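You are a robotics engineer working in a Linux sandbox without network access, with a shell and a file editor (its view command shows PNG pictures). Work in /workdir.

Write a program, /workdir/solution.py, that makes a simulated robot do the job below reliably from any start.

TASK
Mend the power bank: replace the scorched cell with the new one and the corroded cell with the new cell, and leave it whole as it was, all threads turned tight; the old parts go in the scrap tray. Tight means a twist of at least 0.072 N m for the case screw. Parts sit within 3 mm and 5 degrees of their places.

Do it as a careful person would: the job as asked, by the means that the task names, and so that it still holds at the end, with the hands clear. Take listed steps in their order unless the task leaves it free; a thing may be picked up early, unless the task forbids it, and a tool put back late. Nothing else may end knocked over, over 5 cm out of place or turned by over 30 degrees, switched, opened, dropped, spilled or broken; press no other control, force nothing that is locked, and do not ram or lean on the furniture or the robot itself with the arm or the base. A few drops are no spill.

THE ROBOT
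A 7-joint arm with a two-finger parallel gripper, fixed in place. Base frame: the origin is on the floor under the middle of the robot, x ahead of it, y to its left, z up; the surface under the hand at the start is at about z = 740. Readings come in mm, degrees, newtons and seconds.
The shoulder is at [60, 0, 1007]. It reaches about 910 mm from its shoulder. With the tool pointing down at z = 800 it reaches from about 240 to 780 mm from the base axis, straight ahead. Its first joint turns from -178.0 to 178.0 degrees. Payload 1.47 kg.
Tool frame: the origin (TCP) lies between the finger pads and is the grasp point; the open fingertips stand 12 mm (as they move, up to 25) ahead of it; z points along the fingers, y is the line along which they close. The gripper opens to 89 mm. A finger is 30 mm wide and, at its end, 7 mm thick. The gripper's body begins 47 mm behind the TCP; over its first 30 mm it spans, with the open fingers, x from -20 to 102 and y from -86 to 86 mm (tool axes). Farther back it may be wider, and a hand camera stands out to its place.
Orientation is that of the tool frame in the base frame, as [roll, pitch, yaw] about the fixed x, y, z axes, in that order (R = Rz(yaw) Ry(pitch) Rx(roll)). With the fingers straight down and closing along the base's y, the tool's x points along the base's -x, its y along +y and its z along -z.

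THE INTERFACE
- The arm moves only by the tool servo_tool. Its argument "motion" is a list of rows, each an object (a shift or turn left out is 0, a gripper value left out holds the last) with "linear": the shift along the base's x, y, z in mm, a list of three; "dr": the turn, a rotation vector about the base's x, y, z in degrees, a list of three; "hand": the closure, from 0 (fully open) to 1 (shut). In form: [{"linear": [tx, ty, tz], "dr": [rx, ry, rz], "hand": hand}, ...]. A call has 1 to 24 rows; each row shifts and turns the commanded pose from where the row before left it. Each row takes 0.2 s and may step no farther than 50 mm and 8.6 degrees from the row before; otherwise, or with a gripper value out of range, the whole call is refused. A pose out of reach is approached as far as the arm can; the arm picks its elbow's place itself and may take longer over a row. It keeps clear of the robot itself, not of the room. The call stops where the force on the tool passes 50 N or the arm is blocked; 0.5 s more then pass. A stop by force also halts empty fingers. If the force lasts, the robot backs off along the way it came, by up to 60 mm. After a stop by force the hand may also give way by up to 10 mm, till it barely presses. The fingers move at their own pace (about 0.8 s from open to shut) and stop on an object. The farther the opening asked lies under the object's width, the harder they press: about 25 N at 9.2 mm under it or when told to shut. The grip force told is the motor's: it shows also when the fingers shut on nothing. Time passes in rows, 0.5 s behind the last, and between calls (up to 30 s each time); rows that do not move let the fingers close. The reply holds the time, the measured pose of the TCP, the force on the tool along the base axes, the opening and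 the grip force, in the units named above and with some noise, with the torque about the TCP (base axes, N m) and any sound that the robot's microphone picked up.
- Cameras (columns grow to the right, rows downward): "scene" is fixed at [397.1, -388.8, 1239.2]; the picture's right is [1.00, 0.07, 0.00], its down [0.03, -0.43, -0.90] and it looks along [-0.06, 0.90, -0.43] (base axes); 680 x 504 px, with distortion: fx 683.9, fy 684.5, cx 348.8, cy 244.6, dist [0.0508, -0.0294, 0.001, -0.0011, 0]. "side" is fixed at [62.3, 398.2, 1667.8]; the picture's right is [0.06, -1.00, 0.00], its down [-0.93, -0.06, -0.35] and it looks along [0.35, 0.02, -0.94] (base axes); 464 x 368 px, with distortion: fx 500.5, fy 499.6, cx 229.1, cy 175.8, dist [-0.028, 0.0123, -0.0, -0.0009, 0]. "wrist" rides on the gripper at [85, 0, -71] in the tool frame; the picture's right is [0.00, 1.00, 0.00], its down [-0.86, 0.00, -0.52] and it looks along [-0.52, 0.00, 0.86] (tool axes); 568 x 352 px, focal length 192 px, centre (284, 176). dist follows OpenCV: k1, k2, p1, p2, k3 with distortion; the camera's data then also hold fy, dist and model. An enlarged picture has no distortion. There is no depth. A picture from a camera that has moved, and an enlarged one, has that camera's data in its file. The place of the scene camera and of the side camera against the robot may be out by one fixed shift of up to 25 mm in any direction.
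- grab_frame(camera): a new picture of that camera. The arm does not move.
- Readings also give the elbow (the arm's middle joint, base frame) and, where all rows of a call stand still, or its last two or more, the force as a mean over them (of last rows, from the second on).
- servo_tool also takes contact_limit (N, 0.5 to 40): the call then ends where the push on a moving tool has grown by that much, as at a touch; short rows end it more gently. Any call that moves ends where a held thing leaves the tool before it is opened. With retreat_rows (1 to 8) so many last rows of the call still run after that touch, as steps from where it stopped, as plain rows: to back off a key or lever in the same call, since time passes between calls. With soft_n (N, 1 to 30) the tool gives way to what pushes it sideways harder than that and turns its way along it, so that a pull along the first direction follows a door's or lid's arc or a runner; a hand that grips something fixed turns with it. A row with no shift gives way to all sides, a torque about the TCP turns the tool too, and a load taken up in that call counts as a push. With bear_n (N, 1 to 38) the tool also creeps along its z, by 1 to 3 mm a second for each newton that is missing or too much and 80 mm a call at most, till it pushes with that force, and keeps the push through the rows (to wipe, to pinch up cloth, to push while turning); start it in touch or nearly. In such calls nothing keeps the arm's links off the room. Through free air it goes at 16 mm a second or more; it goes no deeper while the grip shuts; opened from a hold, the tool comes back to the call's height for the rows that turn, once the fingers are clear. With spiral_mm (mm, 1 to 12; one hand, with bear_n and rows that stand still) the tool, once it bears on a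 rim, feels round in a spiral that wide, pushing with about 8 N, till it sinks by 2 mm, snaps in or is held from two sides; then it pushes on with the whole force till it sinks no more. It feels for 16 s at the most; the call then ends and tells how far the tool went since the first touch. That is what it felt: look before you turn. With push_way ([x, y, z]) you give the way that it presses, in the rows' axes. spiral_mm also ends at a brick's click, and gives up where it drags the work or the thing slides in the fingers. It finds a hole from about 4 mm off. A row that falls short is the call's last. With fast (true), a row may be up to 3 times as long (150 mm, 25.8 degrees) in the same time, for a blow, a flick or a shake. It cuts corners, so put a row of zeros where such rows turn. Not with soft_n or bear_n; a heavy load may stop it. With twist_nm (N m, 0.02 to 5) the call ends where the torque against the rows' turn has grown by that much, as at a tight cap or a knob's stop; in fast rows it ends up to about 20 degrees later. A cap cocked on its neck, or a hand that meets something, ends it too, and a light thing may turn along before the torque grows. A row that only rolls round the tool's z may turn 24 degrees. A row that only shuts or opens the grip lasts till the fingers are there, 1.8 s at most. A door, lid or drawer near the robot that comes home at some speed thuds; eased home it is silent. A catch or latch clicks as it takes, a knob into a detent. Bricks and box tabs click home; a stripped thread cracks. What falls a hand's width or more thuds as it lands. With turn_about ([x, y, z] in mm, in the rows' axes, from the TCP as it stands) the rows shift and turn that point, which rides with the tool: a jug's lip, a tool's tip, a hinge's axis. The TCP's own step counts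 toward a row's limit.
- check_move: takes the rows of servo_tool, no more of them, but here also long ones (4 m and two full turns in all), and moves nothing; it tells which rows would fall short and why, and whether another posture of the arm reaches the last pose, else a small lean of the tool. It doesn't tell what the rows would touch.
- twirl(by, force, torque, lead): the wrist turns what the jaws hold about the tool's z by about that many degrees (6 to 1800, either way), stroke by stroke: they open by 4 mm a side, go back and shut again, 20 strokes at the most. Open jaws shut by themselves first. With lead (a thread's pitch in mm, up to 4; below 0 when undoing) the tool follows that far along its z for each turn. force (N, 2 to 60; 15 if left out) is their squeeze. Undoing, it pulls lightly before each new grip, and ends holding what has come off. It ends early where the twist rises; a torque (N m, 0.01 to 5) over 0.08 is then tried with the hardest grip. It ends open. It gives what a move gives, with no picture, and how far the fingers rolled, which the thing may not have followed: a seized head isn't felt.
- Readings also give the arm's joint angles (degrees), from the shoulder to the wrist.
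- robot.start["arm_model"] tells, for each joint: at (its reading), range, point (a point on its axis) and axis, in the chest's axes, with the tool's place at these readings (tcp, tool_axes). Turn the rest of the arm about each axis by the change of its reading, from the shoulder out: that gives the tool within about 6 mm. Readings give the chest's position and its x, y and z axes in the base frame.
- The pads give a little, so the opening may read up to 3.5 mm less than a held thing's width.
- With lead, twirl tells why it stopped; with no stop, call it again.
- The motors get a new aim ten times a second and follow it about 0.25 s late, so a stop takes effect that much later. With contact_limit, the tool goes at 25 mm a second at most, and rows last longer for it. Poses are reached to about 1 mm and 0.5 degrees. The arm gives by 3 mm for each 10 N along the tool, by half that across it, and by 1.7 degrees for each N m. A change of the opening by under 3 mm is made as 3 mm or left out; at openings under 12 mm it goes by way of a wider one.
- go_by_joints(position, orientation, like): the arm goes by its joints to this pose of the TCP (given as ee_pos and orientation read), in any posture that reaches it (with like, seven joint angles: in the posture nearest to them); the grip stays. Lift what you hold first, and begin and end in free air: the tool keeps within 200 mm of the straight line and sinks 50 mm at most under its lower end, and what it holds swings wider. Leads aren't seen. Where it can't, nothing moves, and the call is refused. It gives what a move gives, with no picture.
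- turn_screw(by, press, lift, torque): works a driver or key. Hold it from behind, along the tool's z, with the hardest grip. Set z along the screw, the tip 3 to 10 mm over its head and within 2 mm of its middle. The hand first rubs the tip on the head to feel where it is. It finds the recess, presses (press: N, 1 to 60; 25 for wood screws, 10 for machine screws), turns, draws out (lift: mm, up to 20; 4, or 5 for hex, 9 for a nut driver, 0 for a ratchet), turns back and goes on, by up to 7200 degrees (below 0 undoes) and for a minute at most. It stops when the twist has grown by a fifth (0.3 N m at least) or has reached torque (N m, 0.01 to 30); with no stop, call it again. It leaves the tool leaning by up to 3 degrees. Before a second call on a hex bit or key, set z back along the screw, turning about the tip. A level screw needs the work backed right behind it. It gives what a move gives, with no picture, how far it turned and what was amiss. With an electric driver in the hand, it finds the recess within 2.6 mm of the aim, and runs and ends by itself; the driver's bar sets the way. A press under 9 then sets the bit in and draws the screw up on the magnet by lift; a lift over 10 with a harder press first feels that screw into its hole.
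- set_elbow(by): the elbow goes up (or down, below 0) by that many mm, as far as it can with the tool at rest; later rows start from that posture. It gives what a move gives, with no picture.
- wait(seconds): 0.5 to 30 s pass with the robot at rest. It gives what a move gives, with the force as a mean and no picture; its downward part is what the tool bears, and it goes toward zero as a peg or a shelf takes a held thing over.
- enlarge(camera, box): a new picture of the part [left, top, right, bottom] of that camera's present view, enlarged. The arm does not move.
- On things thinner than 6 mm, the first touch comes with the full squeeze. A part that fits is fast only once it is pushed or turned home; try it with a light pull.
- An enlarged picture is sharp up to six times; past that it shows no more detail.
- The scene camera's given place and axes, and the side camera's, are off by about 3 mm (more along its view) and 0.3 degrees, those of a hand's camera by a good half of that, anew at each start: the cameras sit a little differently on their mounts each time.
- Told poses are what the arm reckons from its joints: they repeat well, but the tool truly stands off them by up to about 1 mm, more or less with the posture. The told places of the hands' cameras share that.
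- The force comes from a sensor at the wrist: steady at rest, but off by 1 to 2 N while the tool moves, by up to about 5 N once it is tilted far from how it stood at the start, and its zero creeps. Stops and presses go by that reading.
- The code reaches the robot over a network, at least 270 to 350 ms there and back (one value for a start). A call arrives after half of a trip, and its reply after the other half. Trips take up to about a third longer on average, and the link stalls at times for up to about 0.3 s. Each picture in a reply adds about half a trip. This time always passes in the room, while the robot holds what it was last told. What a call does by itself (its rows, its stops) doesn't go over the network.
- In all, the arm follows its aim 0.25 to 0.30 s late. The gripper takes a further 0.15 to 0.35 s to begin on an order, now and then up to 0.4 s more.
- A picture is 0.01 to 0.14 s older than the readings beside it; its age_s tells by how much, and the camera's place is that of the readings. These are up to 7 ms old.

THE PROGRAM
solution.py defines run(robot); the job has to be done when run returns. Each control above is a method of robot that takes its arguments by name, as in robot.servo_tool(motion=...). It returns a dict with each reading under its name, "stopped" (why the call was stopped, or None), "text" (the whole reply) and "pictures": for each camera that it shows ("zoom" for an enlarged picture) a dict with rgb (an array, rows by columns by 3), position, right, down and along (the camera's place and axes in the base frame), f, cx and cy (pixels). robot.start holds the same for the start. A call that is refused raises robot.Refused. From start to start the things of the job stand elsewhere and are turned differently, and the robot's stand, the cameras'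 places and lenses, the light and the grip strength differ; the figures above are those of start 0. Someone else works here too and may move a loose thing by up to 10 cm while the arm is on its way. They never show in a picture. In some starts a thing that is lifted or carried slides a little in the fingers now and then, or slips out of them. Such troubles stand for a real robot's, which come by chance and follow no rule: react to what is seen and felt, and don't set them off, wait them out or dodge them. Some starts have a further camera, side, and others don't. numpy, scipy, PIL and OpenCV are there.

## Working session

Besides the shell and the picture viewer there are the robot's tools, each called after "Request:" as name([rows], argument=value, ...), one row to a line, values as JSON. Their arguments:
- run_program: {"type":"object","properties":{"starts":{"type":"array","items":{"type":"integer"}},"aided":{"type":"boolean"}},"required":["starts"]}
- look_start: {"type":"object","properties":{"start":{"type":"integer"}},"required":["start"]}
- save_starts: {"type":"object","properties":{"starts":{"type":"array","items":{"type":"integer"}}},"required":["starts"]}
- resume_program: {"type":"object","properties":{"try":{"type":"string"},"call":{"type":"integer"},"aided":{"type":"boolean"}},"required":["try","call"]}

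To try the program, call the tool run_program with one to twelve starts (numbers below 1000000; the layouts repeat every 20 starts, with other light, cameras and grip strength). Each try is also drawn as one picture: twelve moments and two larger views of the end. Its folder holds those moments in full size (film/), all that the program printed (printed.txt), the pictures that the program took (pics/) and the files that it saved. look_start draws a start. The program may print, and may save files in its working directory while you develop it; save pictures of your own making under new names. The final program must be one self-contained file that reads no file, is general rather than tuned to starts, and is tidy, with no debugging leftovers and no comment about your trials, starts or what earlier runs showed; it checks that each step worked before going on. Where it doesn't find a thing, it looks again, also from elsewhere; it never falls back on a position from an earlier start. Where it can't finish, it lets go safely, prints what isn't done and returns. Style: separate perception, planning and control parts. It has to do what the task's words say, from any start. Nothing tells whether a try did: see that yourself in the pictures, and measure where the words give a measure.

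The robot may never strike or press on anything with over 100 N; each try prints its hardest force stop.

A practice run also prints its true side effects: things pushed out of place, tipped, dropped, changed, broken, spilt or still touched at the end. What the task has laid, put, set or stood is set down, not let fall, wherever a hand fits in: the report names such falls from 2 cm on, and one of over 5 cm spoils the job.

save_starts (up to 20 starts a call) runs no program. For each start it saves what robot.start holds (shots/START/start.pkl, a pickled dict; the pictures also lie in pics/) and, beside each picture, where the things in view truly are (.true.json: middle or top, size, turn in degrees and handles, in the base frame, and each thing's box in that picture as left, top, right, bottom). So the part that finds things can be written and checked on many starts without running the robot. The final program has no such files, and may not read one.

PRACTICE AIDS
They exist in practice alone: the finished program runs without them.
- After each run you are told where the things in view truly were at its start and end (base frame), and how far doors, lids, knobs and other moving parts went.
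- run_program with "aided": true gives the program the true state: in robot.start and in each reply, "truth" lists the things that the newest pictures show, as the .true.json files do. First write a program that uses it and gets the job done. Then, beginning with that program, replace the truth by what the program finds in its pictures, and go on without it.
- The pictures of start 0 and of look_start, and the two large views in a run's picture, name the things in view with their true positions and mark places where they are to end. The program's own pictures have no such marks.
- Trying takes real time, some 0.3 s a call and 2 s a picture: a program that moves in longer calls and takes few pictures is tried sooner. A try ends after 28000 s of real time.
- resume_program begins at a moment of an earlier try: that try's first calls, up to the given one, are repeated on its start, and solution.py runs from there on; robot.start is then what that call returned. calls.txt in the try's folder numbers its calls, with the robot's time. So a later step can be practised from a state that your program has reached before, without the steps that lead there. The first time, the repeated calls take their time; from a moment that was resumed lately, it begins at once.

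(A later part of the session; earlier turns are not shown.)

```bash
cd /workdir && cat src/c_finders.py
```

```text
# ======================================================================================================================
# Perception: the bench
# ======================================================================================================================

LEVEL = 0.02  # sigma of what a thing's support does not let change


def fixture_candidates(views):
    """Places that look like the blue fixture in far pictures, the likeliest first."""
    places = [place for view in views for place in search(
        view, (*SHOULDER[:2], TABLE + 18), 800, 'blue', *slab(FIXTURE_HALF, 40), 6.0, range(0, 180, 15), 2)]
    backed = [(sum(s for s, other in places if length(other.p - pose.p) < 70) + score, pose) for score, pose in places]
    chosen = []
    for score, pose in sorted(backed, key=lambda place: -place[0]):
        if score > 0.2 and all(length(other.p - pose.p) > 100 for other in chosen):
            chosen.append(pose)
    return chosen


def fixture_outline(eye):
    return rectangle((0, 0, FIXTURE_TOP), FIXTURE_HALF, 'blue', 2, 3).facing(eye, False)


def closed_bank(frame):
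    return [Box.upright(frame, np.add(COVER_HALF, 1.5), COVER_TOP + 1, FIXTURE_TOP - 5)]


def find_fixture(view, near):
    """The bank's frame from a picture taken above it, with y away from the robot, or None."""
    (score, pose), = search(view, (*near[:2], TABLE + FIXTURE_TOP), 200, 'blue', *slab(FIXTURE_HALF, 12, (78, 22)))
    if score < 0.4:
        return None
    frame = pose.at_height(TABLE).along(bearing(pose.p - SHOULDER) - 90)
    frame, share = fit_pose([view], frame, fixture_outline, (9, 9, LEVEL, LEVEL, LEVEL, 5), (8, 5, 4),
                            boxes=closed_bank(frame))
    return Pose.level(frame.p, frame.yaw) if share > 0.5 else None


def table_white(view, frame):
    """The colour of the bare table round the fixture."""
    points = frame(rectangle((0, 0, 0), np.add(FIXTURE_HALF, 45), 'any', step=4).points)
    return np.median(view.colours(view.project(points[view.shows(points)]), view.raw), axis=0)


def bare_table(view, frame, radius=380, step=5.0):
    """Points on the table round the frame, and for each the distance to the nearest place that is not bare."""
    points, rgb, seen = view.from_above(frame.p, radius, step)
    light = rgb.mean(-1)
    bare = seen & (light > 0.62) & (np.ptp(rgb, axis=-1) < 0.13 * light)
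    return points, step * cv2.distanceTransform(np.pad(bare, 1).astype('uint8'), cv2.DIST_L2, 5)[1:-1, 1:-1]


def calibrate(views, cameras, frame, height_sigma):
    """Fits the hand camera's mount, the fixture and the case together, to pictures from several sides.

    Returns the mount's error, the fixture's frame, the case's frame and the share of edges met.
    """
    outlines = [fixture_outline(frame.inv()(camera.p)) for camera in cameras]
    top = Cover.outline(None)

    def frames(x):
        fixture = frame.nudged(x[6:9], (0, 0, x[9]))
        return fixture, fixture.nudged((x[10], x[11], 0), (0, 0, x[12]))

    def place(x):
        fixture, case = frames(x)
        placed = []
        for view, camera, outline in zip(views, cameras, outlines):
            camera = camera.nudged(x[:3], x[3:6])
            placed += [(view, camera, fixture, outline, closed_bank(case)), (view, camera, case.raised(DECK), top, ())]
        return placed

    x, share = fit(place, (2, 2, 2, 0.6, 0.3, 0.3, 4, 4, height_sigma, 1, 1, 1, 0.5), (6, 4, 2, 1, 0.6))
    return (x[:6], *frames(x), share)


def standoff_outline(eye):
    return joined(circle((x, 0, STANDOFF_TOP), STANDOFF_RADIUS, 'yellow').facing(eye, False)
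                  + circle((x, 0, STANDOFF_TOP), 2.3, 'dark', 16)
                  + flanks((x, 0, POST_TOP + 3), 12, STANDOFF_RADIUS, eye, 'yellow', 1.5) for x in SCREWS)


def find_case(view, near):
    """The open case's frame by its two brass standoffs, or None."""
    case, share = fit_pose([view], near, standoff_outline, (1, 1, LEVEL, LEVEL, LEVEL, 0.5), (2.5, 1.5, 1, 0.6))
    return Pose.level(case.p, case.yaw) if share > 0.4 else None


def spot_holder(view, frame):
    """Roughly where the block with the new cells is, by the yellow cap of the screwdriver in it, or None."""
    (score, pose), = search(view, frame((0, 0, DRIVER_LENGTH - 7)), 380, 'yellow', *slab((14, 14), 16), 4.0, [0])
    return Pose(pose.p, frame.R).at_height(frame.p[2]) if score > 0.4 else None


def find_holder(view, near):
    """The block's frame from a picture taken above it, turned as nearly as can be like near, or None."""
    def outline(eye):
        return rectangle((0, 0, HOLDER_TOP), HOLDER_HALF, 'dark', 2, 3).facing(eye, False)

    (_, pose), = search(view, near((0, 0, HOLDER_TOP)), 55, 'dark', *slab(HOLDER_HALF, 6, (54, 44)))
    pose, share = fit_pose([view], pose.at_height(near.p[2]), outline, (5, 5, LEVEL, LEVEL, LEVEL, 3), (6, 4, 2, 1))
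    return Pose.level(pose.p, pose.yaw).along(near.yaw) if share > 0.7 else None


def find_tray(view, near, radius):
    """The red tray's frame, turned as nearly as can be like near, or None."""
    def outline(eye):
        return rectangle((0, 0, TRAY_TOP), TRAY_HALF, 'red', 12, 3).facing(eye, False)

    (score, pose), = search(view, near((0, 0, 0.8 * TRAY_TOP)), radius, 'red', *slab(TRAY_HALF, 15), 3.0)
    if score < 0.3:
        return None
    pose, _ = fit_pose([view], pose.at_height(near.p[2]), outline, (8, 8, LEVEL, LEVEL, LEVEL, 6), (10, 7, 4, 2))
    return Pose.level(pose.p, pose.yaw).along(near.yaw)


def find_cap(view, near, yaw):
    """The middle of the screwdriver's cap from above, turned so that y crosses its flats, near to this yaw."""
    points, rgb, seen = view.from_above(near, 32, 0.25)
    count, labels, stats, _ = cv2.connectedComponentsWithStats(((evidence(rgb, 'yellow') > 0.5) & seen).astype('uint8'))
    if count < 2 or not 700 < stats[1:, cv2.CC_STAT_AREA].max() * 0.25 ** 2 < 1400:
        return None
    cap = points[labels == 1 + stats[1:, cv2.CC_STAT_AREA].argmax()]
    across = min(yaw + np.arange(-45, 45), key=lambda a: np.ptp(cap @ turn([0, 0, a])[:, 1]))
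    local = cap @ turn([0, 0, across])
    return Pose.level(turn([0, 0, across]) @ (local.min(0) + local.max(0)) / 2, across)


def find_tip(view, reach):
    """The held screwdriver's tip in the tool's frame, seen against something light; reach is its z there."""
    axis = np.arange(-16, 16, 0.1)
    points = np.stack(np.meshgrid(axis, axis, [reach]), -1)[:, :, 0]
    light = view.colours(view.project(view.tool(points))).mean(-1)
    dark = (light < 0.55 * np.percentile(light, 80)) & view.shows(view.tool(points.reshape(-1, 3))).reshape(light.shape)
    count, labels, stats, _ = cv2.connectedComponentsWithStats(dark.astype('uint8'))
    blades = [k for k in range(1, count) if stats[k, cv2.CC_STAT_AREA] > 800 and 45 < stats[k, cv2.CC_STAT_HEIGHT] < 95]
    if not blades:
        return None
    blade = min((points[labels == k] for k in blades), key=lambda blade: abs(blade[:, 1].mean()))
    end = blade[:, 0].max()
    return np.array([end - 0.8, blade[blade[:, 0] > end - 5, 1].mean(), reach])


# ======================================================================================================================
# Perception: the loose parts
# ======================================================================================================================

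CELL_COLOURS = {'good': 'navy', 'scorched': 'brown', 'corroded': 'teal'}


class Part:
    """A loose part: its shape, its looks and where it is thought to be.

    Its colour shows at its marks and not at its blanks. rested is where it was last picked up.
    """

    half = height = colour = marks = blanks = None
    reaches = (4.0, 2.5, 1.5, 1.0, 0.7)

    def __init__(self, name, pose):
        self.name, self.pose, self.rested, self.lost = name, pose, pose, False

    def boxes(self, pose):
        return [Box.upright(pose, self.half, self.height)]

    def skin(self, pose, step=1e3):
        return np.vstack([box.skin(step) for box in self.boxes(pose)])

    @property
    def middle(self):
        return self.pose((0, 0, self.height / 2))

    def patches(self, eye):
        return self.marks

    def shown(self, view, pose, boxes, colour):
        """From 0 to 1: how much of a colour a picture shows on it at this pose."""
        points = pose(self.patches(pose.inv()(view.camera.p)))
        points = points[view.shows(points, boxes)]
        return float(evidence(view.colours(view.project(points)), colour).mean()) if len(points) else 0.0

    def looks_right(self, view, pose, boxes):
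        return self.shown(view, pose, boxes, self.colour) > 0.25

    def attitudes(self, pose):
        """Poses that its colour alone does not tell from this one."""
        middle = self.marks.mean(0)
        return [Pose.pointing(pose(middle), pose.R[:, 0]).nudged((0, 0, 0), (roll, 0, 0)).nudged(-middle)
                for roll in (0, 12, -12, 25, -25, 40, -40, 60, -60, 90, -90)]


class Cover(Part):
    half, height, colour = COVER_HALF, COVER_HEIGHT, 'black'
    marks = np.array([(s * PORT + x, 0, COVER_HEIGHT) for s in (-1, 1) for x in (-3, 0, 3)])
    blanks = np.array([(x, y, COVER_HEIGHT) for x in range(-45, 46, 15) for y in (-9, 0, 9) if y or abs(x) != PORT])

    def boxes(self, pose):
        heads = [Box.upright(pose.nudged((x, 0, 0)), (HEAD_WIDTH / 2,) * 2, COVER_HEIGHT + HEAD_HEIGHT + THREAD)
                 for x in SCREWS]
        return super().boxes(pose) + heads

    @staticmethod
    def outline(eye):
        ports = joined(rectangle((s * PORT, 0, COVER_HEIGHT), PORT_HALF, 'dark', 0.8, 1) for s in (-1, 1))
        return ports + rectangle((0, 0, COVER_HEIGHT), COVER_HALF, 'any', 5, 3)


class Board(Part):
    half, height, colour = BOARD_HALF, BOARD_HEIGHT, 'green'
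    marks = np.array(list(product(range(-63, 64, 6), (-9.5, 9.5), [BOARD_THICKNESS])))
    blanks = rectangle((0, 0, BOARD_THICKNESS), np.add(BOARD_HALF, 7), 'any', step=12).points

    @staticmethod
    def outline(eye):
        edge = rectangle((0, 0, BOARD_THICKNESS), BOARD_HALF, 'green', 1.5, 3)
        near = ((edge.outward * (eye - edge.points)).sum(1) > 0)[:, None]
        holes = joined(circle((x, 0, BOARD_THICKNESS), BOARD_HOLE, np.negative(CUES['green']), 16) for x in SCREWS)
        return Outline(edge.points - near * BOARD_THICKNESS * UP, *edge.parts()[1:]) + holes.facing(eye)


class Rod(Part):
    """A part that is round about its z."""

    def attitudes(self, pose):
        middle = self.marks.mean(0)
        return [Pose.rod(pose(middle), way * pose.R[:, 2]).nudged(-middle) for way in (1, -1)]


class Cell(Rod):
    """A cell, with z towards its plus end. The old ones are dull, and take on the colour of what is round them."""

    half, height = (CELL_RADIUS, CELL_RADIUS), CELL_LENGTH
    marks = rings(4.5, np.linspace(6, CELL_LENGTH - 6, 10))
    blanks = np.vstack([rings(14, (12, 32, 52), 6), rings(3, (-6, CELL_LENGTH + 6))])

    def __init__(self, name, pose):
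        super().__init__(name, pose)
        self.colour = 'navy'

    def looks_right(self, view, pose, boxes):
        return self.colour == 'dull' or super().looks_right(view, pose, boxes)

    @staticmethod
    def outline(eye):
        outline = flanks((0, 0, 2), CELL_SHOULDER - 4, CELL_RADIUS, eye, 'any', 1.5)
        for z, way in ((CELL_SHOULDER, 1), (CELL_HEM, -1)):
            rim = circle((0, 0, z), CELL_RADIUS, 'any', 40)
            outline += rim if way * (eye[2] - z) > 0 else rim.facing(eye)
        return outline

    def patches(self, eye, heights=range(4, 62, 2), step=15):
        ways = [turn([0, 0, angle]) @ unit(eye * [1, 1, 0]) for angle in range(-60, 61, step)]
        return np.array([CELL_RADIUS * way + z * UP for z in heights for way in ways])

    def polarity(self, view, pose, boxes):
        """Above 0 if the print lies as it should: the plus sign and the text's start, not their mirror images."""
        heights = np.concatenate([np.arange(56.5, 60.5, 0.5), np.arange(10.5, 14.5, 0.5)])
        contrast, seen = [], True
        for zs in (heights, CELL_HEM + CELL_SHOULDER - heights):
            points = pose(self.patches(pose.inv()(view.camera.p), zs, 3))
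            red = view.colours(view.project(points))[:, 0].reshape(len(zs), -1)
            contrast.append(np.maximum(red - gaussian_filter1d(red, 8, axis=1), 0))
            seen = seen & view.shows(points, boxes).reshape(red.shape)
        return float(np.mean((contrast[0] - contrast[1]) * seen))


class Driver(Rod):
    """The screwdriver, in a frame at its tip with z up its shank and y across two flats of its handle."""

    half, height, colour = (SHANK_RADIUS, SHANK_RADIUS), DRIVER_LENGTH, 'yellow'
    reaches = (8.0, 6.0, 4.0, 2.5, 1.6)
    marks = rings(7, (COLLAR - 8, COLLAR - 4, CAP + 2, CAP + 5))
    blanks = np.vstack([rings(25, (COLLAR - 6, CAP + 3), 6), rings(4, (SHANK_LENGTH - 12, 70, DRIVER_LENGTH + 10))])

    def boxes(self, pose):
        return [Box.upright(pose, self.half, SHANK_LENGTH),
                Box.upright(pose, (HANDLE_WIDTH / 2,) * 2, DRIVER_LENGTH, SHANK_LENGTH)]

    @staticmethod
    def outline(eye):
        outline = (flanks((0, 0, 4), 24, SHANK_RADIUS, eye, 'any', 1.5)
                   + flanks((0, 0, CAP - 18), 18, HANDLE_WIDTH / 2 + 0.4, eye, 'any', 1.5))
        for z, radius, way in ((COLLAR, COLLAR_RADIUS, UP), (CAP, HANDLE_WIDTH / 2 + 0.4, -UP)):
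            seam = circle((0, 0, z), radius, 'any', 48).facing(eye)
            outline += Outline(seam.points, seam.tangents, way, 'yellow')
        return outline

    def looks_right(self, view, pose, boxes):
        return True


class Bench:
    """What is known of the things on the table."""

    def __init__(self, fixture):
        self.fixture = self.case = fixture
        self.holder = self.tray = self.table = None
        self.parts = []

    def add(self, part):
        self.parts.append(part)
        return part

    def socket(self, x):
        return self.case.nudged((x, 0, SOCKET_FLOOR))

    def boxes(self, without=None):
        boxes = [Box.upright(self.fixture, FIXTURE_HALF, FIXTURE_TOP), Box.upright(self.case, CASE_HALF, DECK),
                 Box.upright(self.holder, HOLDER_HALF, HOLDER_TOP), Box.upright(self.tray, TRAY_HALF, TRAY_FLOOR)]
        for frame, (a, _) in ((self.fixture, FIXTURE_HALF), (self.holder, HOLDER_HALF)):
            boxes.append(Box.upright(frame, (a + LUG[0], LUG[1]), LUG[2]))
        for s, x in zip((-1, 1), SCREWS):
            post, (a, b) = self.case.nudged((x, 0, 0)), TRAY_HALF
            boxes += [Box.upright(post, POST_HALF, POST_TOP), Box.upright(post, (STANDOFF_RADIUS,) * 2, STANDOFF_TOP),
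                      Box.upright(self.tray.nudged((s * (a - 2), 0, 0)), (2, b), TRAY_TOP),
                      Box.upright(self.tray.nudged((0, s * (b - 2), 0)), (a, 2), TRAY_TOP)]
        return boxes + [box for part in self.parts if part is not without for box in part.boxes(part.pose)]

    def backdrop(self):
        """Steps that cover the leaflet, which leans back behind the fixture and beside the tray."""
        tray = self.fixture.inv()(self.tray.p)
        left = tray[0] + 150 if tray[1] > 40 else -450
        return [Box(self.fixture, (left, 110 + 22 * k, 0), (450, 400, 53 * (k + 1))) for k in range(5)]

    def in_tray(self, part):
        x, y, z = self.tray.inv()(part.middle)
        return abs(x) < TRAY_HALF[0] - 5 and abs(y) < TRAY_HALF[1] - 5 and z < TRAY_FLOOR + part.height / 2 + 3


def cell_kinds(view, bench):
    """What stands in each socket, seen from the side: 'good', 'scorched', 'corroded' or None."""
    deck, kinds = [Box.upright(bench.case, CASE_HALF, DECK + 4)], []
    for x in SOCKETS:
        shares = {kind: Cell(kind, None).shown(view, bench.socket(x), deck, CELL_COLOURS[kind]) for kind in CELL_COLOURS}
        kind = max(shares, key=shares.get)
        kinds.append(kind if shares[kind] > 0.25 else None)
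    return kinds


def find_resting(views, part, near, boxes):
    """The pose of a part that rests about at near, or None."""
    spin = LEVEL if isinstance(part, Cell) and near.tilt < 45 else 3
    pose, share = fit_pose(views, near, part.outline, (4, 4, LEVEL, LEVEL, LEVEL, spin), part.reaches,
                           Pose(near((0, 0, part.height / 2))), boxes)
    return pose if share > 0.82 and any(part.looks_right(view, pose, boxes) for view in views) else None


def spot_part(views, part, near, bench, radius, step):
    """Where a part seems to be by its colour, in pictures from several sides: (score, pose), the likeliest first."""
    alike = [box for other in bench.parts if other is not part and part.colour in (other.colour, 'dull')
             for box in other.boxes(other.pose)]
    cloud = Cloud(views, near, radius, step, part.colour, bench.boxes(part) + bench.backdrop(), alike)
    return cloud.match(part.marks, part.blanks, part.skin(Pose()))


def find_fallen(views, part, near, bench):
    """The pose of a part that lies in any way near a point, from close pictures of several sides, or None."""
    boxes, middle = bench.boxes(part), part.marks.mean(0)
    score, rough = spot_part(views, part, near, bench, 90, 2.0)[0]
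    sigma = (3, 3, 3, 5, 5, LEVEL if isinstance(part, Rod) else 5)
    fits = [fit_pose(views, guess, part.outline, sigma, part.reaches, guess.nudged(middle), boxes)
            for guess in part.attitudes(rough)]
    pose, share = max(fits, key=lambda fit: fit[1])
    if score < 0.4 or share < 0.65:
        return None
    if isinstance(part, Cell) and sum(part.polarity(view, pose, boxes) for view in views) < 0:
        pose = pose.nudged((0, 0, CELL_HEM + CELL_SHOULDER), (180, 0, 0))
    if pose.stands() and abs(pose.p[2] - bench.fixture.p[2]) < 3:
        flat = Pose.level(pose.p, bench.fixture.yaw if isinstance(part, Rod) else pose.yaw)
        return find_resting(views, part, flat.at_height(bench.fixture.p[2]), boxes) or pose
    return pose


def find_held(view, part, held, boxes):
    """A held part's pose in the tool's frame, or None. From held it may have slid down and swung between the pads."""
    pads, fits = view.tool.nudged((0, 0, 12)), []
    for drop, swing in product((0, 5, 10, 15, 20), (0, 7, -7, 15, -15)):
        guess = (view.tool * held).swung(swing * pads.R[:, 1], pads.p).raised(-drop)
        pose, share = fit_pose([view], guess, part.outline, (1.5, 0.2, 3, 0.2, 2, 0.2), part.reaches, pads, boxes)
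        if share > 0.75 and part.looks_right(view, pose, boxes):
            fits.append((share - 0.001 * drop - 0.002 * abs(swing), view.tool.inv() * pose))
    return max(fits, key=lambda fit: fit[0])[1] if fits else None
```

```bash
cd /workdir && cat src/d_planning.py src/e_control.py
```

```text
# ======================================================================================================================
# Planning: reach and routes
# ======================================================================================================================

def wrist_after(wrist, start, goal):
    """The last joint's angle once the tool has gone from start to goal the way round that keeps it nearest 0."""
    swing = wrap(bearing(goal.p - SHOULDER) - bearing(start.p - SHOULDER))
    return wrap(wrist + swing - (goal.yaw - start.yaw))


def route(start, goal, wrist, step, angle=8.0):
    """Poses on the straight line to goal, no more than step and angle apart, and the last joint's angle at the end."""
    end = wrist_after(wrist, start, goal)
    spin = wrist + wrap(bearing(goal.p - SHOULDER) - bearing(start.p - SHOULDER)) - end
    lean = turn_of(turn([0, 0, -spin]) @ goal.R @ start.R.T)
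    way = goal.p - start.p
    n = int(np.ceil(max(1, length(way) / step, (abs(spin) + length(lean)) / angle)))
    return [Pose(start.p + t * way, turn([0, 0, t * spin]) @ turn(t * lean) @ start.R)
            for t in np.arange(1, n + 1) / n], end


def camera_over(point, yaw, z):
    """The upright tool pose at height z that has its camera straight over the point."""
    return Pose.down((*point[:2], z), yaw).nudged((-CAMERA.p[0], 0, 0))


def within(point, radius):
    """The point, drawn in to this distance from the shoulder's axis."""
    out = (point - SHOULDER) * [1, 1, 0]
    return point - unit(out) * max(0.0, length(out) - radius)


def stretch(tool):
    """How far the wrist is from the shoulder."""
    axis = tool.R[:, 2]
    out = tool.p - WRIST_BEHIND * axis - SHOULDER
    return length(out - WRIST_ASIDE * unit(out - (out @ axis) * axis))


def reachable(tool):
    return stretch(tool) < STRETCH and length((tool.p - WRIST_BEHIND * tool.R[:, 2] - SHOULDER)[:2]) > 190


def drawn_in(tool):
    """The pose, shifted towards the robot till the arm reaches it."""
    while stretch(tool) >= STRETCH and length((tool.p - SHOULDER)[:2]) > 300:
        tool = tool.shifted(-3 * unit((tool.p - SHOULDER) * [1, 1, 0]))
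    return tool


def circle_round(point, terrain):
    """Four tool poses at one height from which the camera sees a point on the table from four sides."""
    poses = [Pose.down((*point[:2], TABLE + 160), terrain.frame.yaw + yaw).nudged((45, 0, 0))
             for yaw in range(180, 540, 30)]
    poses = [pose.shifted(unit((pose.p - SHOULDER) * [1, 1, 0]) * max(0, 270 - length((pose.p - SHOULDER)[:2])))
             for pose in poses]
    lift = max(0, *(20 - terrain.clearance(pose, hand_points(WIDEST)) for pose in poses))
    return [drawn_in(pose.raised(lift)) for pose in poses[::3]]


class Terrain:
    """The height of what stands on the table, widened by a margin, on a grid in the fixture's frame."""

    STEP, SIZE = 1.0, 1100

    def __init__(self, bench, without=None, margin=2):
        self.frame = bench.fixture
        heights = np.zeros((self.SIZE, self.SIZE), np.float32)
        blocks = [self.frame.inv()(box.skin()) for box in bench.boxes(without) + bench.backdrop()]
        for corners in sorted(blocks, key=lambda corners: corners[:, 2].max()):
            cv2.fillConvexPoly(heights, cv2.convexHull(self.cells(corners)), float(corners[:, 2].max()))
        self.heights = cv2.dilate(heights, cv2.getStructuringElement(cv2.MORPH_ELLIPSE, (2 * margin + 1,) * 2))

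    def cells(self, points):
        return np.clip(np.round(points[:, :2] / self.STEP) + self.SIZE // 2, 0, self.SIZE - 1).astype(np.int32)

    def clearance(self, pose, points):
        """How far these points, given in the pose's frame, can go straight down."""
        points = (self.frame.inv() * pose)(points)
        column, row = self.cells(points).T
        return float((points[:, 2] - self.heights[row, column]).min())


def detours(frame, start, goal):
    """Ways from start to goal, as lists of stops: straight, and round the front of the fixture."""
    across, front = frame.R[:, 0], -frame.R[:, 1]
    past = np.clip(frame.inv()(goal.p)[0], -115, 115) - frame.inv()(start.p)[0]
    for out, back in product((0, 35, 70), repeat=2):
        yield start.shifted(out * front), goal.shifted(back * front), goal
        if out and not back:
            yield start.shifted(out * front), start.shifted(out * front + past * across), goal


def low_route(terrain, points, start, goal, wrist, margin):
    """Poses that take the points just clear over the terrain to above goal: up, across and down, each only once."""
    options = []
    for stops in detours(terrain.frame, start, goal):
        poses, angle = [start], wrist
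        for stop in stops:
            leg, angle = route(poses[-1], stop, angle, 4, 2)
            poses += leg
        floor = np.array([pose.p[2] - terrain.clearance(pose, points) + margin for pose in poses])
        floor[[0, -1]] = np.maximum(floor[[0, -1]], (start.p[2], goal.p[2]))
        hill = maximum_filter1d(np.minimum(np.maximum.accumulate(floor), np.maximum.accumulate(floor[::-1])[::-1]), 5)
        index = np.arange(len(hill))
        poses = [pose.at_height(z) for pose, z in zip(poses, (hill - 8.0 * np.abs(index[:, None] - index)).max(1))]
        cost = sum(300 + (pose(points[::7])[:, 2].min() - terrain.frame.p[2]) ** 2
                   + 1e5 * (stretch(pose) > STRETCH) for pose in poses)
        options.append((cost, poses, poses[-1].at_height(floor[-1])))
    _, poses, end = min(options, key=lambda option: option[0])
    rows = route(start, poses[0], wrist, 8)[0] + poses[:1]
    for pose, following in zip(poses[1:], poses[2:]):
        if not following.near(rows[-1], 16, 6):
            rows.append(pose)
    return rows + poses[-1:] + route(poses[-1], end, 0, 8)[0]


# ======================================================================================================================
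# Planning: holds and places
# ======================================================================================================================

APPROACH = 35.0  # the last stretch to a hold, along the fingers


class Hold:
    """A way to hold a part: the tool's pose in the part's frame, the width there and the opening to come with."""

    def __init__(self, tool, width, room=12.0):
        self.tool, self.width, self.opening = tool, width, width + room


def from_above(point, yaw, lean=0.0, depth=12.0):
    """The tool with the point between its pads, depth ahead of the TCP, leaned round the line that they close along."""
    return Pose.down(point, yaw).nudged((0, 0, 0), (0, lean, 0)).nudged((0, 0, -depth))


def from_aside(z, lean, reach):
    """The tool leaned against a rod's axis, with the end of its fingers reach beyond that axis at z."""
    corner = (15 * np.sign(round(np.sin(np.radians(2 * lean)), 3)), 0, finger_tip(24))
    return from_above((np.sign(lean) * reach, 0, z), 0, lean, 0).nudged(np.negative(corner))


def holds(part):
    """The ways to hold a part for putting it in, the best first."""
    leans = (0, 4, -4, 8, -8, 14, -14, 22, -22)
    if isinstance(part, Cover):
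        return [Hold(from_above((0, 0, 43), yaw), 2 * COVER_HALF[1], 14) for yaw in (180, 0)]
    if isinstance(part, Board):
        return [Hold(from_above((0, 0, 16.3), yaw), COIL_WIDTH) for yaw in (180, 0)]
    if isinstance(part, Driver):
        return [Hold(from_above((0, 0, 70), 0, lean), HANDLE_WIDTH, 20) for lean in leans]
    return [Hold(from_above((0, 0, z), 180, lean), 2 * CELL_RADIUS) for z in (48, 58) for lean in leans]


def any_holds(part):
    """All ways to hold a part, also those for a rod that has fallen over."""
    slants = [way * lean for lean in (45, 60, 30, 75, 90) for way in (-1, 1)]
    if isinstance(part, Driver):
        return holds(part) + [Hold(from_aside(72, lean, 12), HANDLE_WIDTH, 20) for lean in slants]
    if isinstance(part, Cell):
        sides = [from_aside(48, lean, 5.8) for lean in slants] + [from_aside(17, wrap(lean + 180), 5.8) for lean in slants]
        ends = [Pose((0, 0, CELL_LENGTH / 2), turn([way, 0, 0])).nudged((x, 0, 5.5 - finger_tip(CELL_LENGTH)))
                for x in (0, 11, -11) for way in (90, -90)]
        return holds(part) + [Hold(pose, 2 * CELL_RADIUS) for pose in sides] + [Hold(pose, CELL_LENGTH) for pose in ends]
    return holds(part)


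def spins(part, pose):
    """The poses that are the same as this one for the part."""
    step = 15 if isinstance(part, Cell) else 90 if isinstance(part, Driver) else 360
    return [pose.nudged((0, 0, 0), (0, 0, angle))
            for angle in sorted(wrap(np.arange(0, 360, step)), key=lambda a: (a % 90 > 0, abs(a)))]


def is_free(tool, hold, terrain):
    """Whether the hand can come to this pose and leave it."""
    stages = (tool, tool.nudged((0, 0, -15)), tool.nudged((0, 0, -APPROACH)))
    wrist = wrap(bearing(tool.p - SHOULDER) - tool.yaw)
    return (tool.R[2, 2] < -0.45 and abs(wrist) < 155 and reachable(tool) and reachable(tool.raised(45))
            and all(terrain.clearance(stage, hand_points(hold.opening)) > 0.8 for stage in stages))


def choose_hold(part, choice, places, terrain, failed):
    """The hold that is free, and most upright, both where the part is and at one of the places, or None.

    Returns (hold, the part's pose, place). It keeps away from the grips that have failed.
    """
    def best(hold, poses, avoid=()):
        for pose in sorted(poses, key=lambda pose: round((pose * hold.tool).tilt / 12)):
            if is_free(pose * hold.tool, hold, terrain) and not any(tool.near(pose * hold.tool, 8, 10) for tool in avoid):
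                return pose
        return None

    starts, ends = spins(part, part.pose), [pose for place in places for pose in spins(part, place)]
    plans = [(hold, start, end) for hold in choice
             if (start := best(hold, starts, failed)) and (end := best(hold, ends))]
    return min(plans, key=lambda plan: max(10, *((pose * plan[0].tool).tilt for pose in plan[1:])), default=None)


def table_places(bench, part, half, aside=0.0, count=6):
    """Frames on the bare table for something of this half size, in line with the fixture, the best first.

    They lie near to the part and, as far as there is room, at least aside from the fixture's middle along it.
    """
    points, room = bench.table
    shape, step = points.shape[:2], length(points[0, 1] - points[0, 0])
    points, room = points.reshape(-1, 3), room.ravel()
    for box in bench.boxes(part):
        local = box.pose.inv()(points)
        beyond = np.maximum(np.maximum(box.low - local, local - box.high), 0) @ box.pose.R.T
        room = np.minimum(room, np.linalg.norm(beyond[:, :2], axis=1))
    axis = np.arange(-20, 21) * step
    grid = np.stack(np.meshgrid(axis, axis, [0.0]), -1)[:, :, 0] @ bench.fixture.R
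    footprint = np.all(np.abs(grid[..., :2]) <= half, axis=-1).astype('uint8')
    room = cv2.erode(room.reshape(shape).astype(np.float32), footprint).ravel()
    flat = bench.fixture.inv()(points)
    out = np.linalg.norm((points - SHOULDER)[:, :2], axis=1)
    merit = (np.minimum(room, 36) - 0.04 * np.linalg.norm((points - part.middle)[:, :2], axis=1)
             - 0.15 * np.maximum(aside - np.abs(flat[:, 0]), 0) - 30 * (flat[:, 1] > 0))
    merit[(room < 15) | (out < 240) | (out > 660)] = -np.inf
    places = []
    while len(places) < count and np.isfinite(merit.max()):
        places.append(bench.fixture.nudged(flat[merit.argmax()]))
        merit[np.linalg.norm(points - places[-1].p, axis=1) < 40] = -np.inf
    return places


def lying(part, frame, yaw):
    """A rod's pose when it lies with its middle over the frame's origin and points to yaw in that frame."""
    radius = np.abs(part.skin(Pose())[:, 0]).max()
    return frame * Pose.rod((0, 0, radius), turn([0, 0, yaw])[:, 0]).nudged((0, 0, -part.height / 2))


def stopovers(bench, part, terrain):
    """Lists of places on the table from which a fallen rod is easier to take: standing, then lying handily."""
    if isinstance(part, Cell) and not part.pose.stands():
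        yield table_places(bench, part, (20, 20))
    if isinstance(part, Rod):
        slanted = any_holds(part)[len(holds(part))]
        places = [lying(part, frame, yaw) for frame in table_places(bench, part, (40, 30))
                  for yaw in (0, 180, -45, -135, -90)]
        yield [place for place in places
               if any(is_free(pose * slanted.tool, slanted, terrain) for pose in spins(part, place)[:4])]


def tray_places(bench, cell):
    """Places for a cell in the tray, standing and lying, away from what is in it already."""
    spots = [bench.tray.nudged((x, y, TRAY_FLOOR)) for x, y in ((-22, 0), (22, 0), (0, -18), (0, 18))]
    places = ([Pose(spot.p, bench.fixture.R) for spot in spots]
              + [lying(cell, spot, yaw + way) for spot, yaw in zip(spots, (90, 90, 0, 0)) for way in (0, 180)])
    others = [part.skin(part.pose, 8) for part in bench.parts if part is not cell and bench.in_tray(part)]
    return [place for place in places if all(
        np.linalg.norm((cell.skin(place, 8)[:, None] - other)[..., :2], axis=-1).min() > 15 for other in others)]


# ======================================================================================================================
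# Control: the arm and its camera
# ======================================================================================================================

LOOKOUT = TABLE + 335  # TCP height at which the hand is over everything on the table
CLEAR = TABLE + 120    # height at which the empty hand passes over the parts and the screwdriver


class Arm:
    """Moves the tool. tool is its measured pose, aim the pose that its last order stands for."""

    def __init__(self, robot):
        self.robot = robot
        self.holding = None
        self.read(robot.start)
        self.forget_aim()

    def read(self, reply):
        self.tool = Pose(reply['ee_pos'], Rotation.from_euler('xyz', reply['orientation'], degrees=True).as_matrix())
        self.gap = reply['finger_gap']
        self.force = np.array(reply['contact_force'])
        self.wrist = reply['joint angles'][6]
        self.stopped = reply.get('stopped') or ''

    def call(self, name, **arguments):
        self.read(getattr(self.robot, name)(**arguments))
        if self.stopped:
            self.forget_aim()
        if self.holding and (self.gap < self.holding - 4 or 'left the tool' in self.stopped):
            self.holding = None
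            raise Setback('it slipped out of the fingers')

    def forget_aim(self):
        self.aim, self.readings = self.tool, 1

    def learn_aim(self):
        """Averages the joints' sticking out of aim; in free air only."""
        if length(self.tool.p - self.aim.p) > 2.5:
            return self.forget_aim()
        self.readings = min(self.readings + 1, 4)
        self.aim = Pose(self.aim.p + (self.tool.p - self.aim.p) / self.readings,
                        turn(turn_of(self.tool.R @ self.aim.R.T) / self.readings) @ self.aim.R)

    def follow(self, poses, gap=None, **options):
        """Runs one row for each pose. Returns whether it got through."""
        for first in range(0, len(poses), 24):
            rows = []
            for pose in poses[first:first + 24]:
                shift, spin = np.round(pose.p - self.aim.p, 1), np.round(turn_of(pose.R @ self.aim.R.T), 1)
                self.aim = Pose(self.aim.p + shift, turn(spin) @ self.aim.R)
                rows.append({'linear': shift.tolist(), 'dr': spin.tolist()})
            if gap is not None:
                rows[0]['hand'] = float(np.clip(1 - gap / WIDEST, 0, 1))
            self.call('servo_tool', motion=rows, **options)
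            if self.stopped:
                return False
        return True

    def travel(self, poses, gap=None, **options):
        """Follows the poses through free air."""
        if not self.follow(poses, gap, **options):
            raise Setback('the hand met something on its way')
        self.learn_aim()

    def move(self, *goals, step=35.0, gap=None, **options):
        """Goes through the goals in straight lines, in free air."""
        poses, wrist = [self.aim], self.wrist
        for goal in goals:
            more, wrist = route(poses[-1], goal, wrist, step)
            poses += more + [goal]
        self.travel(poses[1:], gap, **options)

    def go(self, goal, gap=None, height=CLEAR):
        """Takes the empty hand up, across and down to goal."""
        start, hand = self.aim, hand_points(0)
        below = max(pose.p[2] - pose(hand)[:, 2].min() for pose in (start, goal))
        top = max(height + below, min(goal.p[2], start.p[2]))
        if length((goal.p - start.p)[:2]) > 8 or length(turn_of(goal.R @ start.R.T)) > 5:
            if start.p[2] < top - 1:
                self.move(drawn_in(start.at_height(top)))
            return self.move(drawn_in(goal.at_height(max(top, goal.p[2]))), drawn_in(goal), gap=gap)
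        self.move(drawn_in(goal), gap=gap)

    def rise(self, height, step=8.0):
        self.move(drawn_in(self.aim.raised(height)), step=step)

    def settle(self, goal, tolerance=0.3, tries=8):
        """Comes to rest at goal. The joints stick, so each new try begins with a short way up and out."""
        for k in range(tries):
            if length(self.tool.p - goal.p) < tolerance * (1 + k / tries):
                break
            self.move(goal.shifted(turn([0, 0, 137 * k]) @ (2.5, 0, 3 + k % 3)), goal)

    def feel(self, depth, step=0.6):
        """Goes slowly down by this depth or till something pushes back. Returns whether something did."""
        return not self.follow(route(self.aim, self.aim.raised(-depth), self.wrist, step)[0], contact_limit=2.5)

    def spiral(self, width):
        """Bears lightly on what is under the tool and feels round till it sinks in."""
        self.call('servo_tool', motion=[{}] * 3, bear_n=5, spiral_mm=width, push_way=[0, 0, -1])
        self.forget_aim()

    def roll(self, angle, rise=0.0):
        """Turns the tool round its own axis, anticlockwise seen from above."""
        n = int(np.ceil(abs(angle) / 23.5))
        if not self.follow([self.aim.nudged((0, 0, -t * rise), (0, 0, -t * angle)) for t in np.arange(1, n + 1) / n]):
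            raise Setback('the hand met something as it turned')

    def open(self, gap):
        self.holding = None
        self.call('servo_tool', motion=[{'hand': float(np.clip(1 - gap / WIDEST, 0, 1))}])

    def shut(self, width, tolerance=2.5):
        """Shuts the fingers on something of this width."""
        self.open(0)
        if abs(self.gap - width) > tolerance:
            raise Setback(f'the fingers shut to {self.gap:.0f} mm, not to {width:.0f}')

    def grasp(self, width):
        """Shuts the fingers on a part and watches it from then on."""
        self.shut(width, 2.5 + width / 20)
        self.holding = self.gap

    def rest(self):
        self.call('wait', seconds=0.5)


class Eyes:
    """Takes pictures with the hand camera and knows how its told place, its mount and its colours are off."""

    SIZE, FOCAL = np.array([568.0, 352.0]), 192.0

    def __init__(self, arm):
        self.arm = arm
        self.errors, self.mount, self.white = [], np.zeros(6), None

    def view(self, picture):
        told, nominal = told_camera(picture), self.arm.tool * CAMERA
        self.errors.append([*(told.p - nominal.p), *turn_of(told.R @ nominal.R.T)])
        error = np.median(self.errors, axis=0)
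        camera = Pose(told.p - error[:3], turn(-error[3:]) @ told.R)
        tool = camera * CAMERA.inv()
        return View(picture, camera.nudged(self.mount[:3], self.mount[3:]), self.white,
                    gripper_boxes(tool, self.arm.gap), tool)

    def wide(self):
        return self.view(self.arm.robot.grab_frame(camera='wrist')['pictures']['wrist'])

    def close(self, points, margin=8.0):
        """A picture enlarged to the points."""
        local = (self.arm.tool * CAMERA).inv()(points).reshape(-1, 3)
        depth = np.maximum(local[:, 2:], 20)
        low = self.SIZE / 2 + self.FOCAL * ((local[:, :2] - margin) / depth).min(0)
        high = self.SIZE / 2 + self.FOCAL * ((local[:, :2] + margin) / depth).max(0)
        half = self.SIZE / 2 * np.clip(((high - low) / self.SIZE).max(), 1 / 6, 1)
        if half[0] > 0.45 * self.SIZE[0]:
            return self.wide()
        middle = np.clip((low + high) / 2, half, self.SIZE - half)
        reply = self.arm.robot.enlarge(camera='wrist', box=[*(middle - half).tolist(), *(middle + half).tolist()])
        return self.view(reply['pictures']['zoom'])

    def far(self):
        """New pictures of the fixed cameras."""
        robot = self.arm.robot
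        pictures = [robot.grab_frame(camera=name)['pictures'][name]
                    for name in ('scene', 'side') if name in robot.start['pictures']]
        return [View(picture, told_camera(picture)) for picture in pictures]
```

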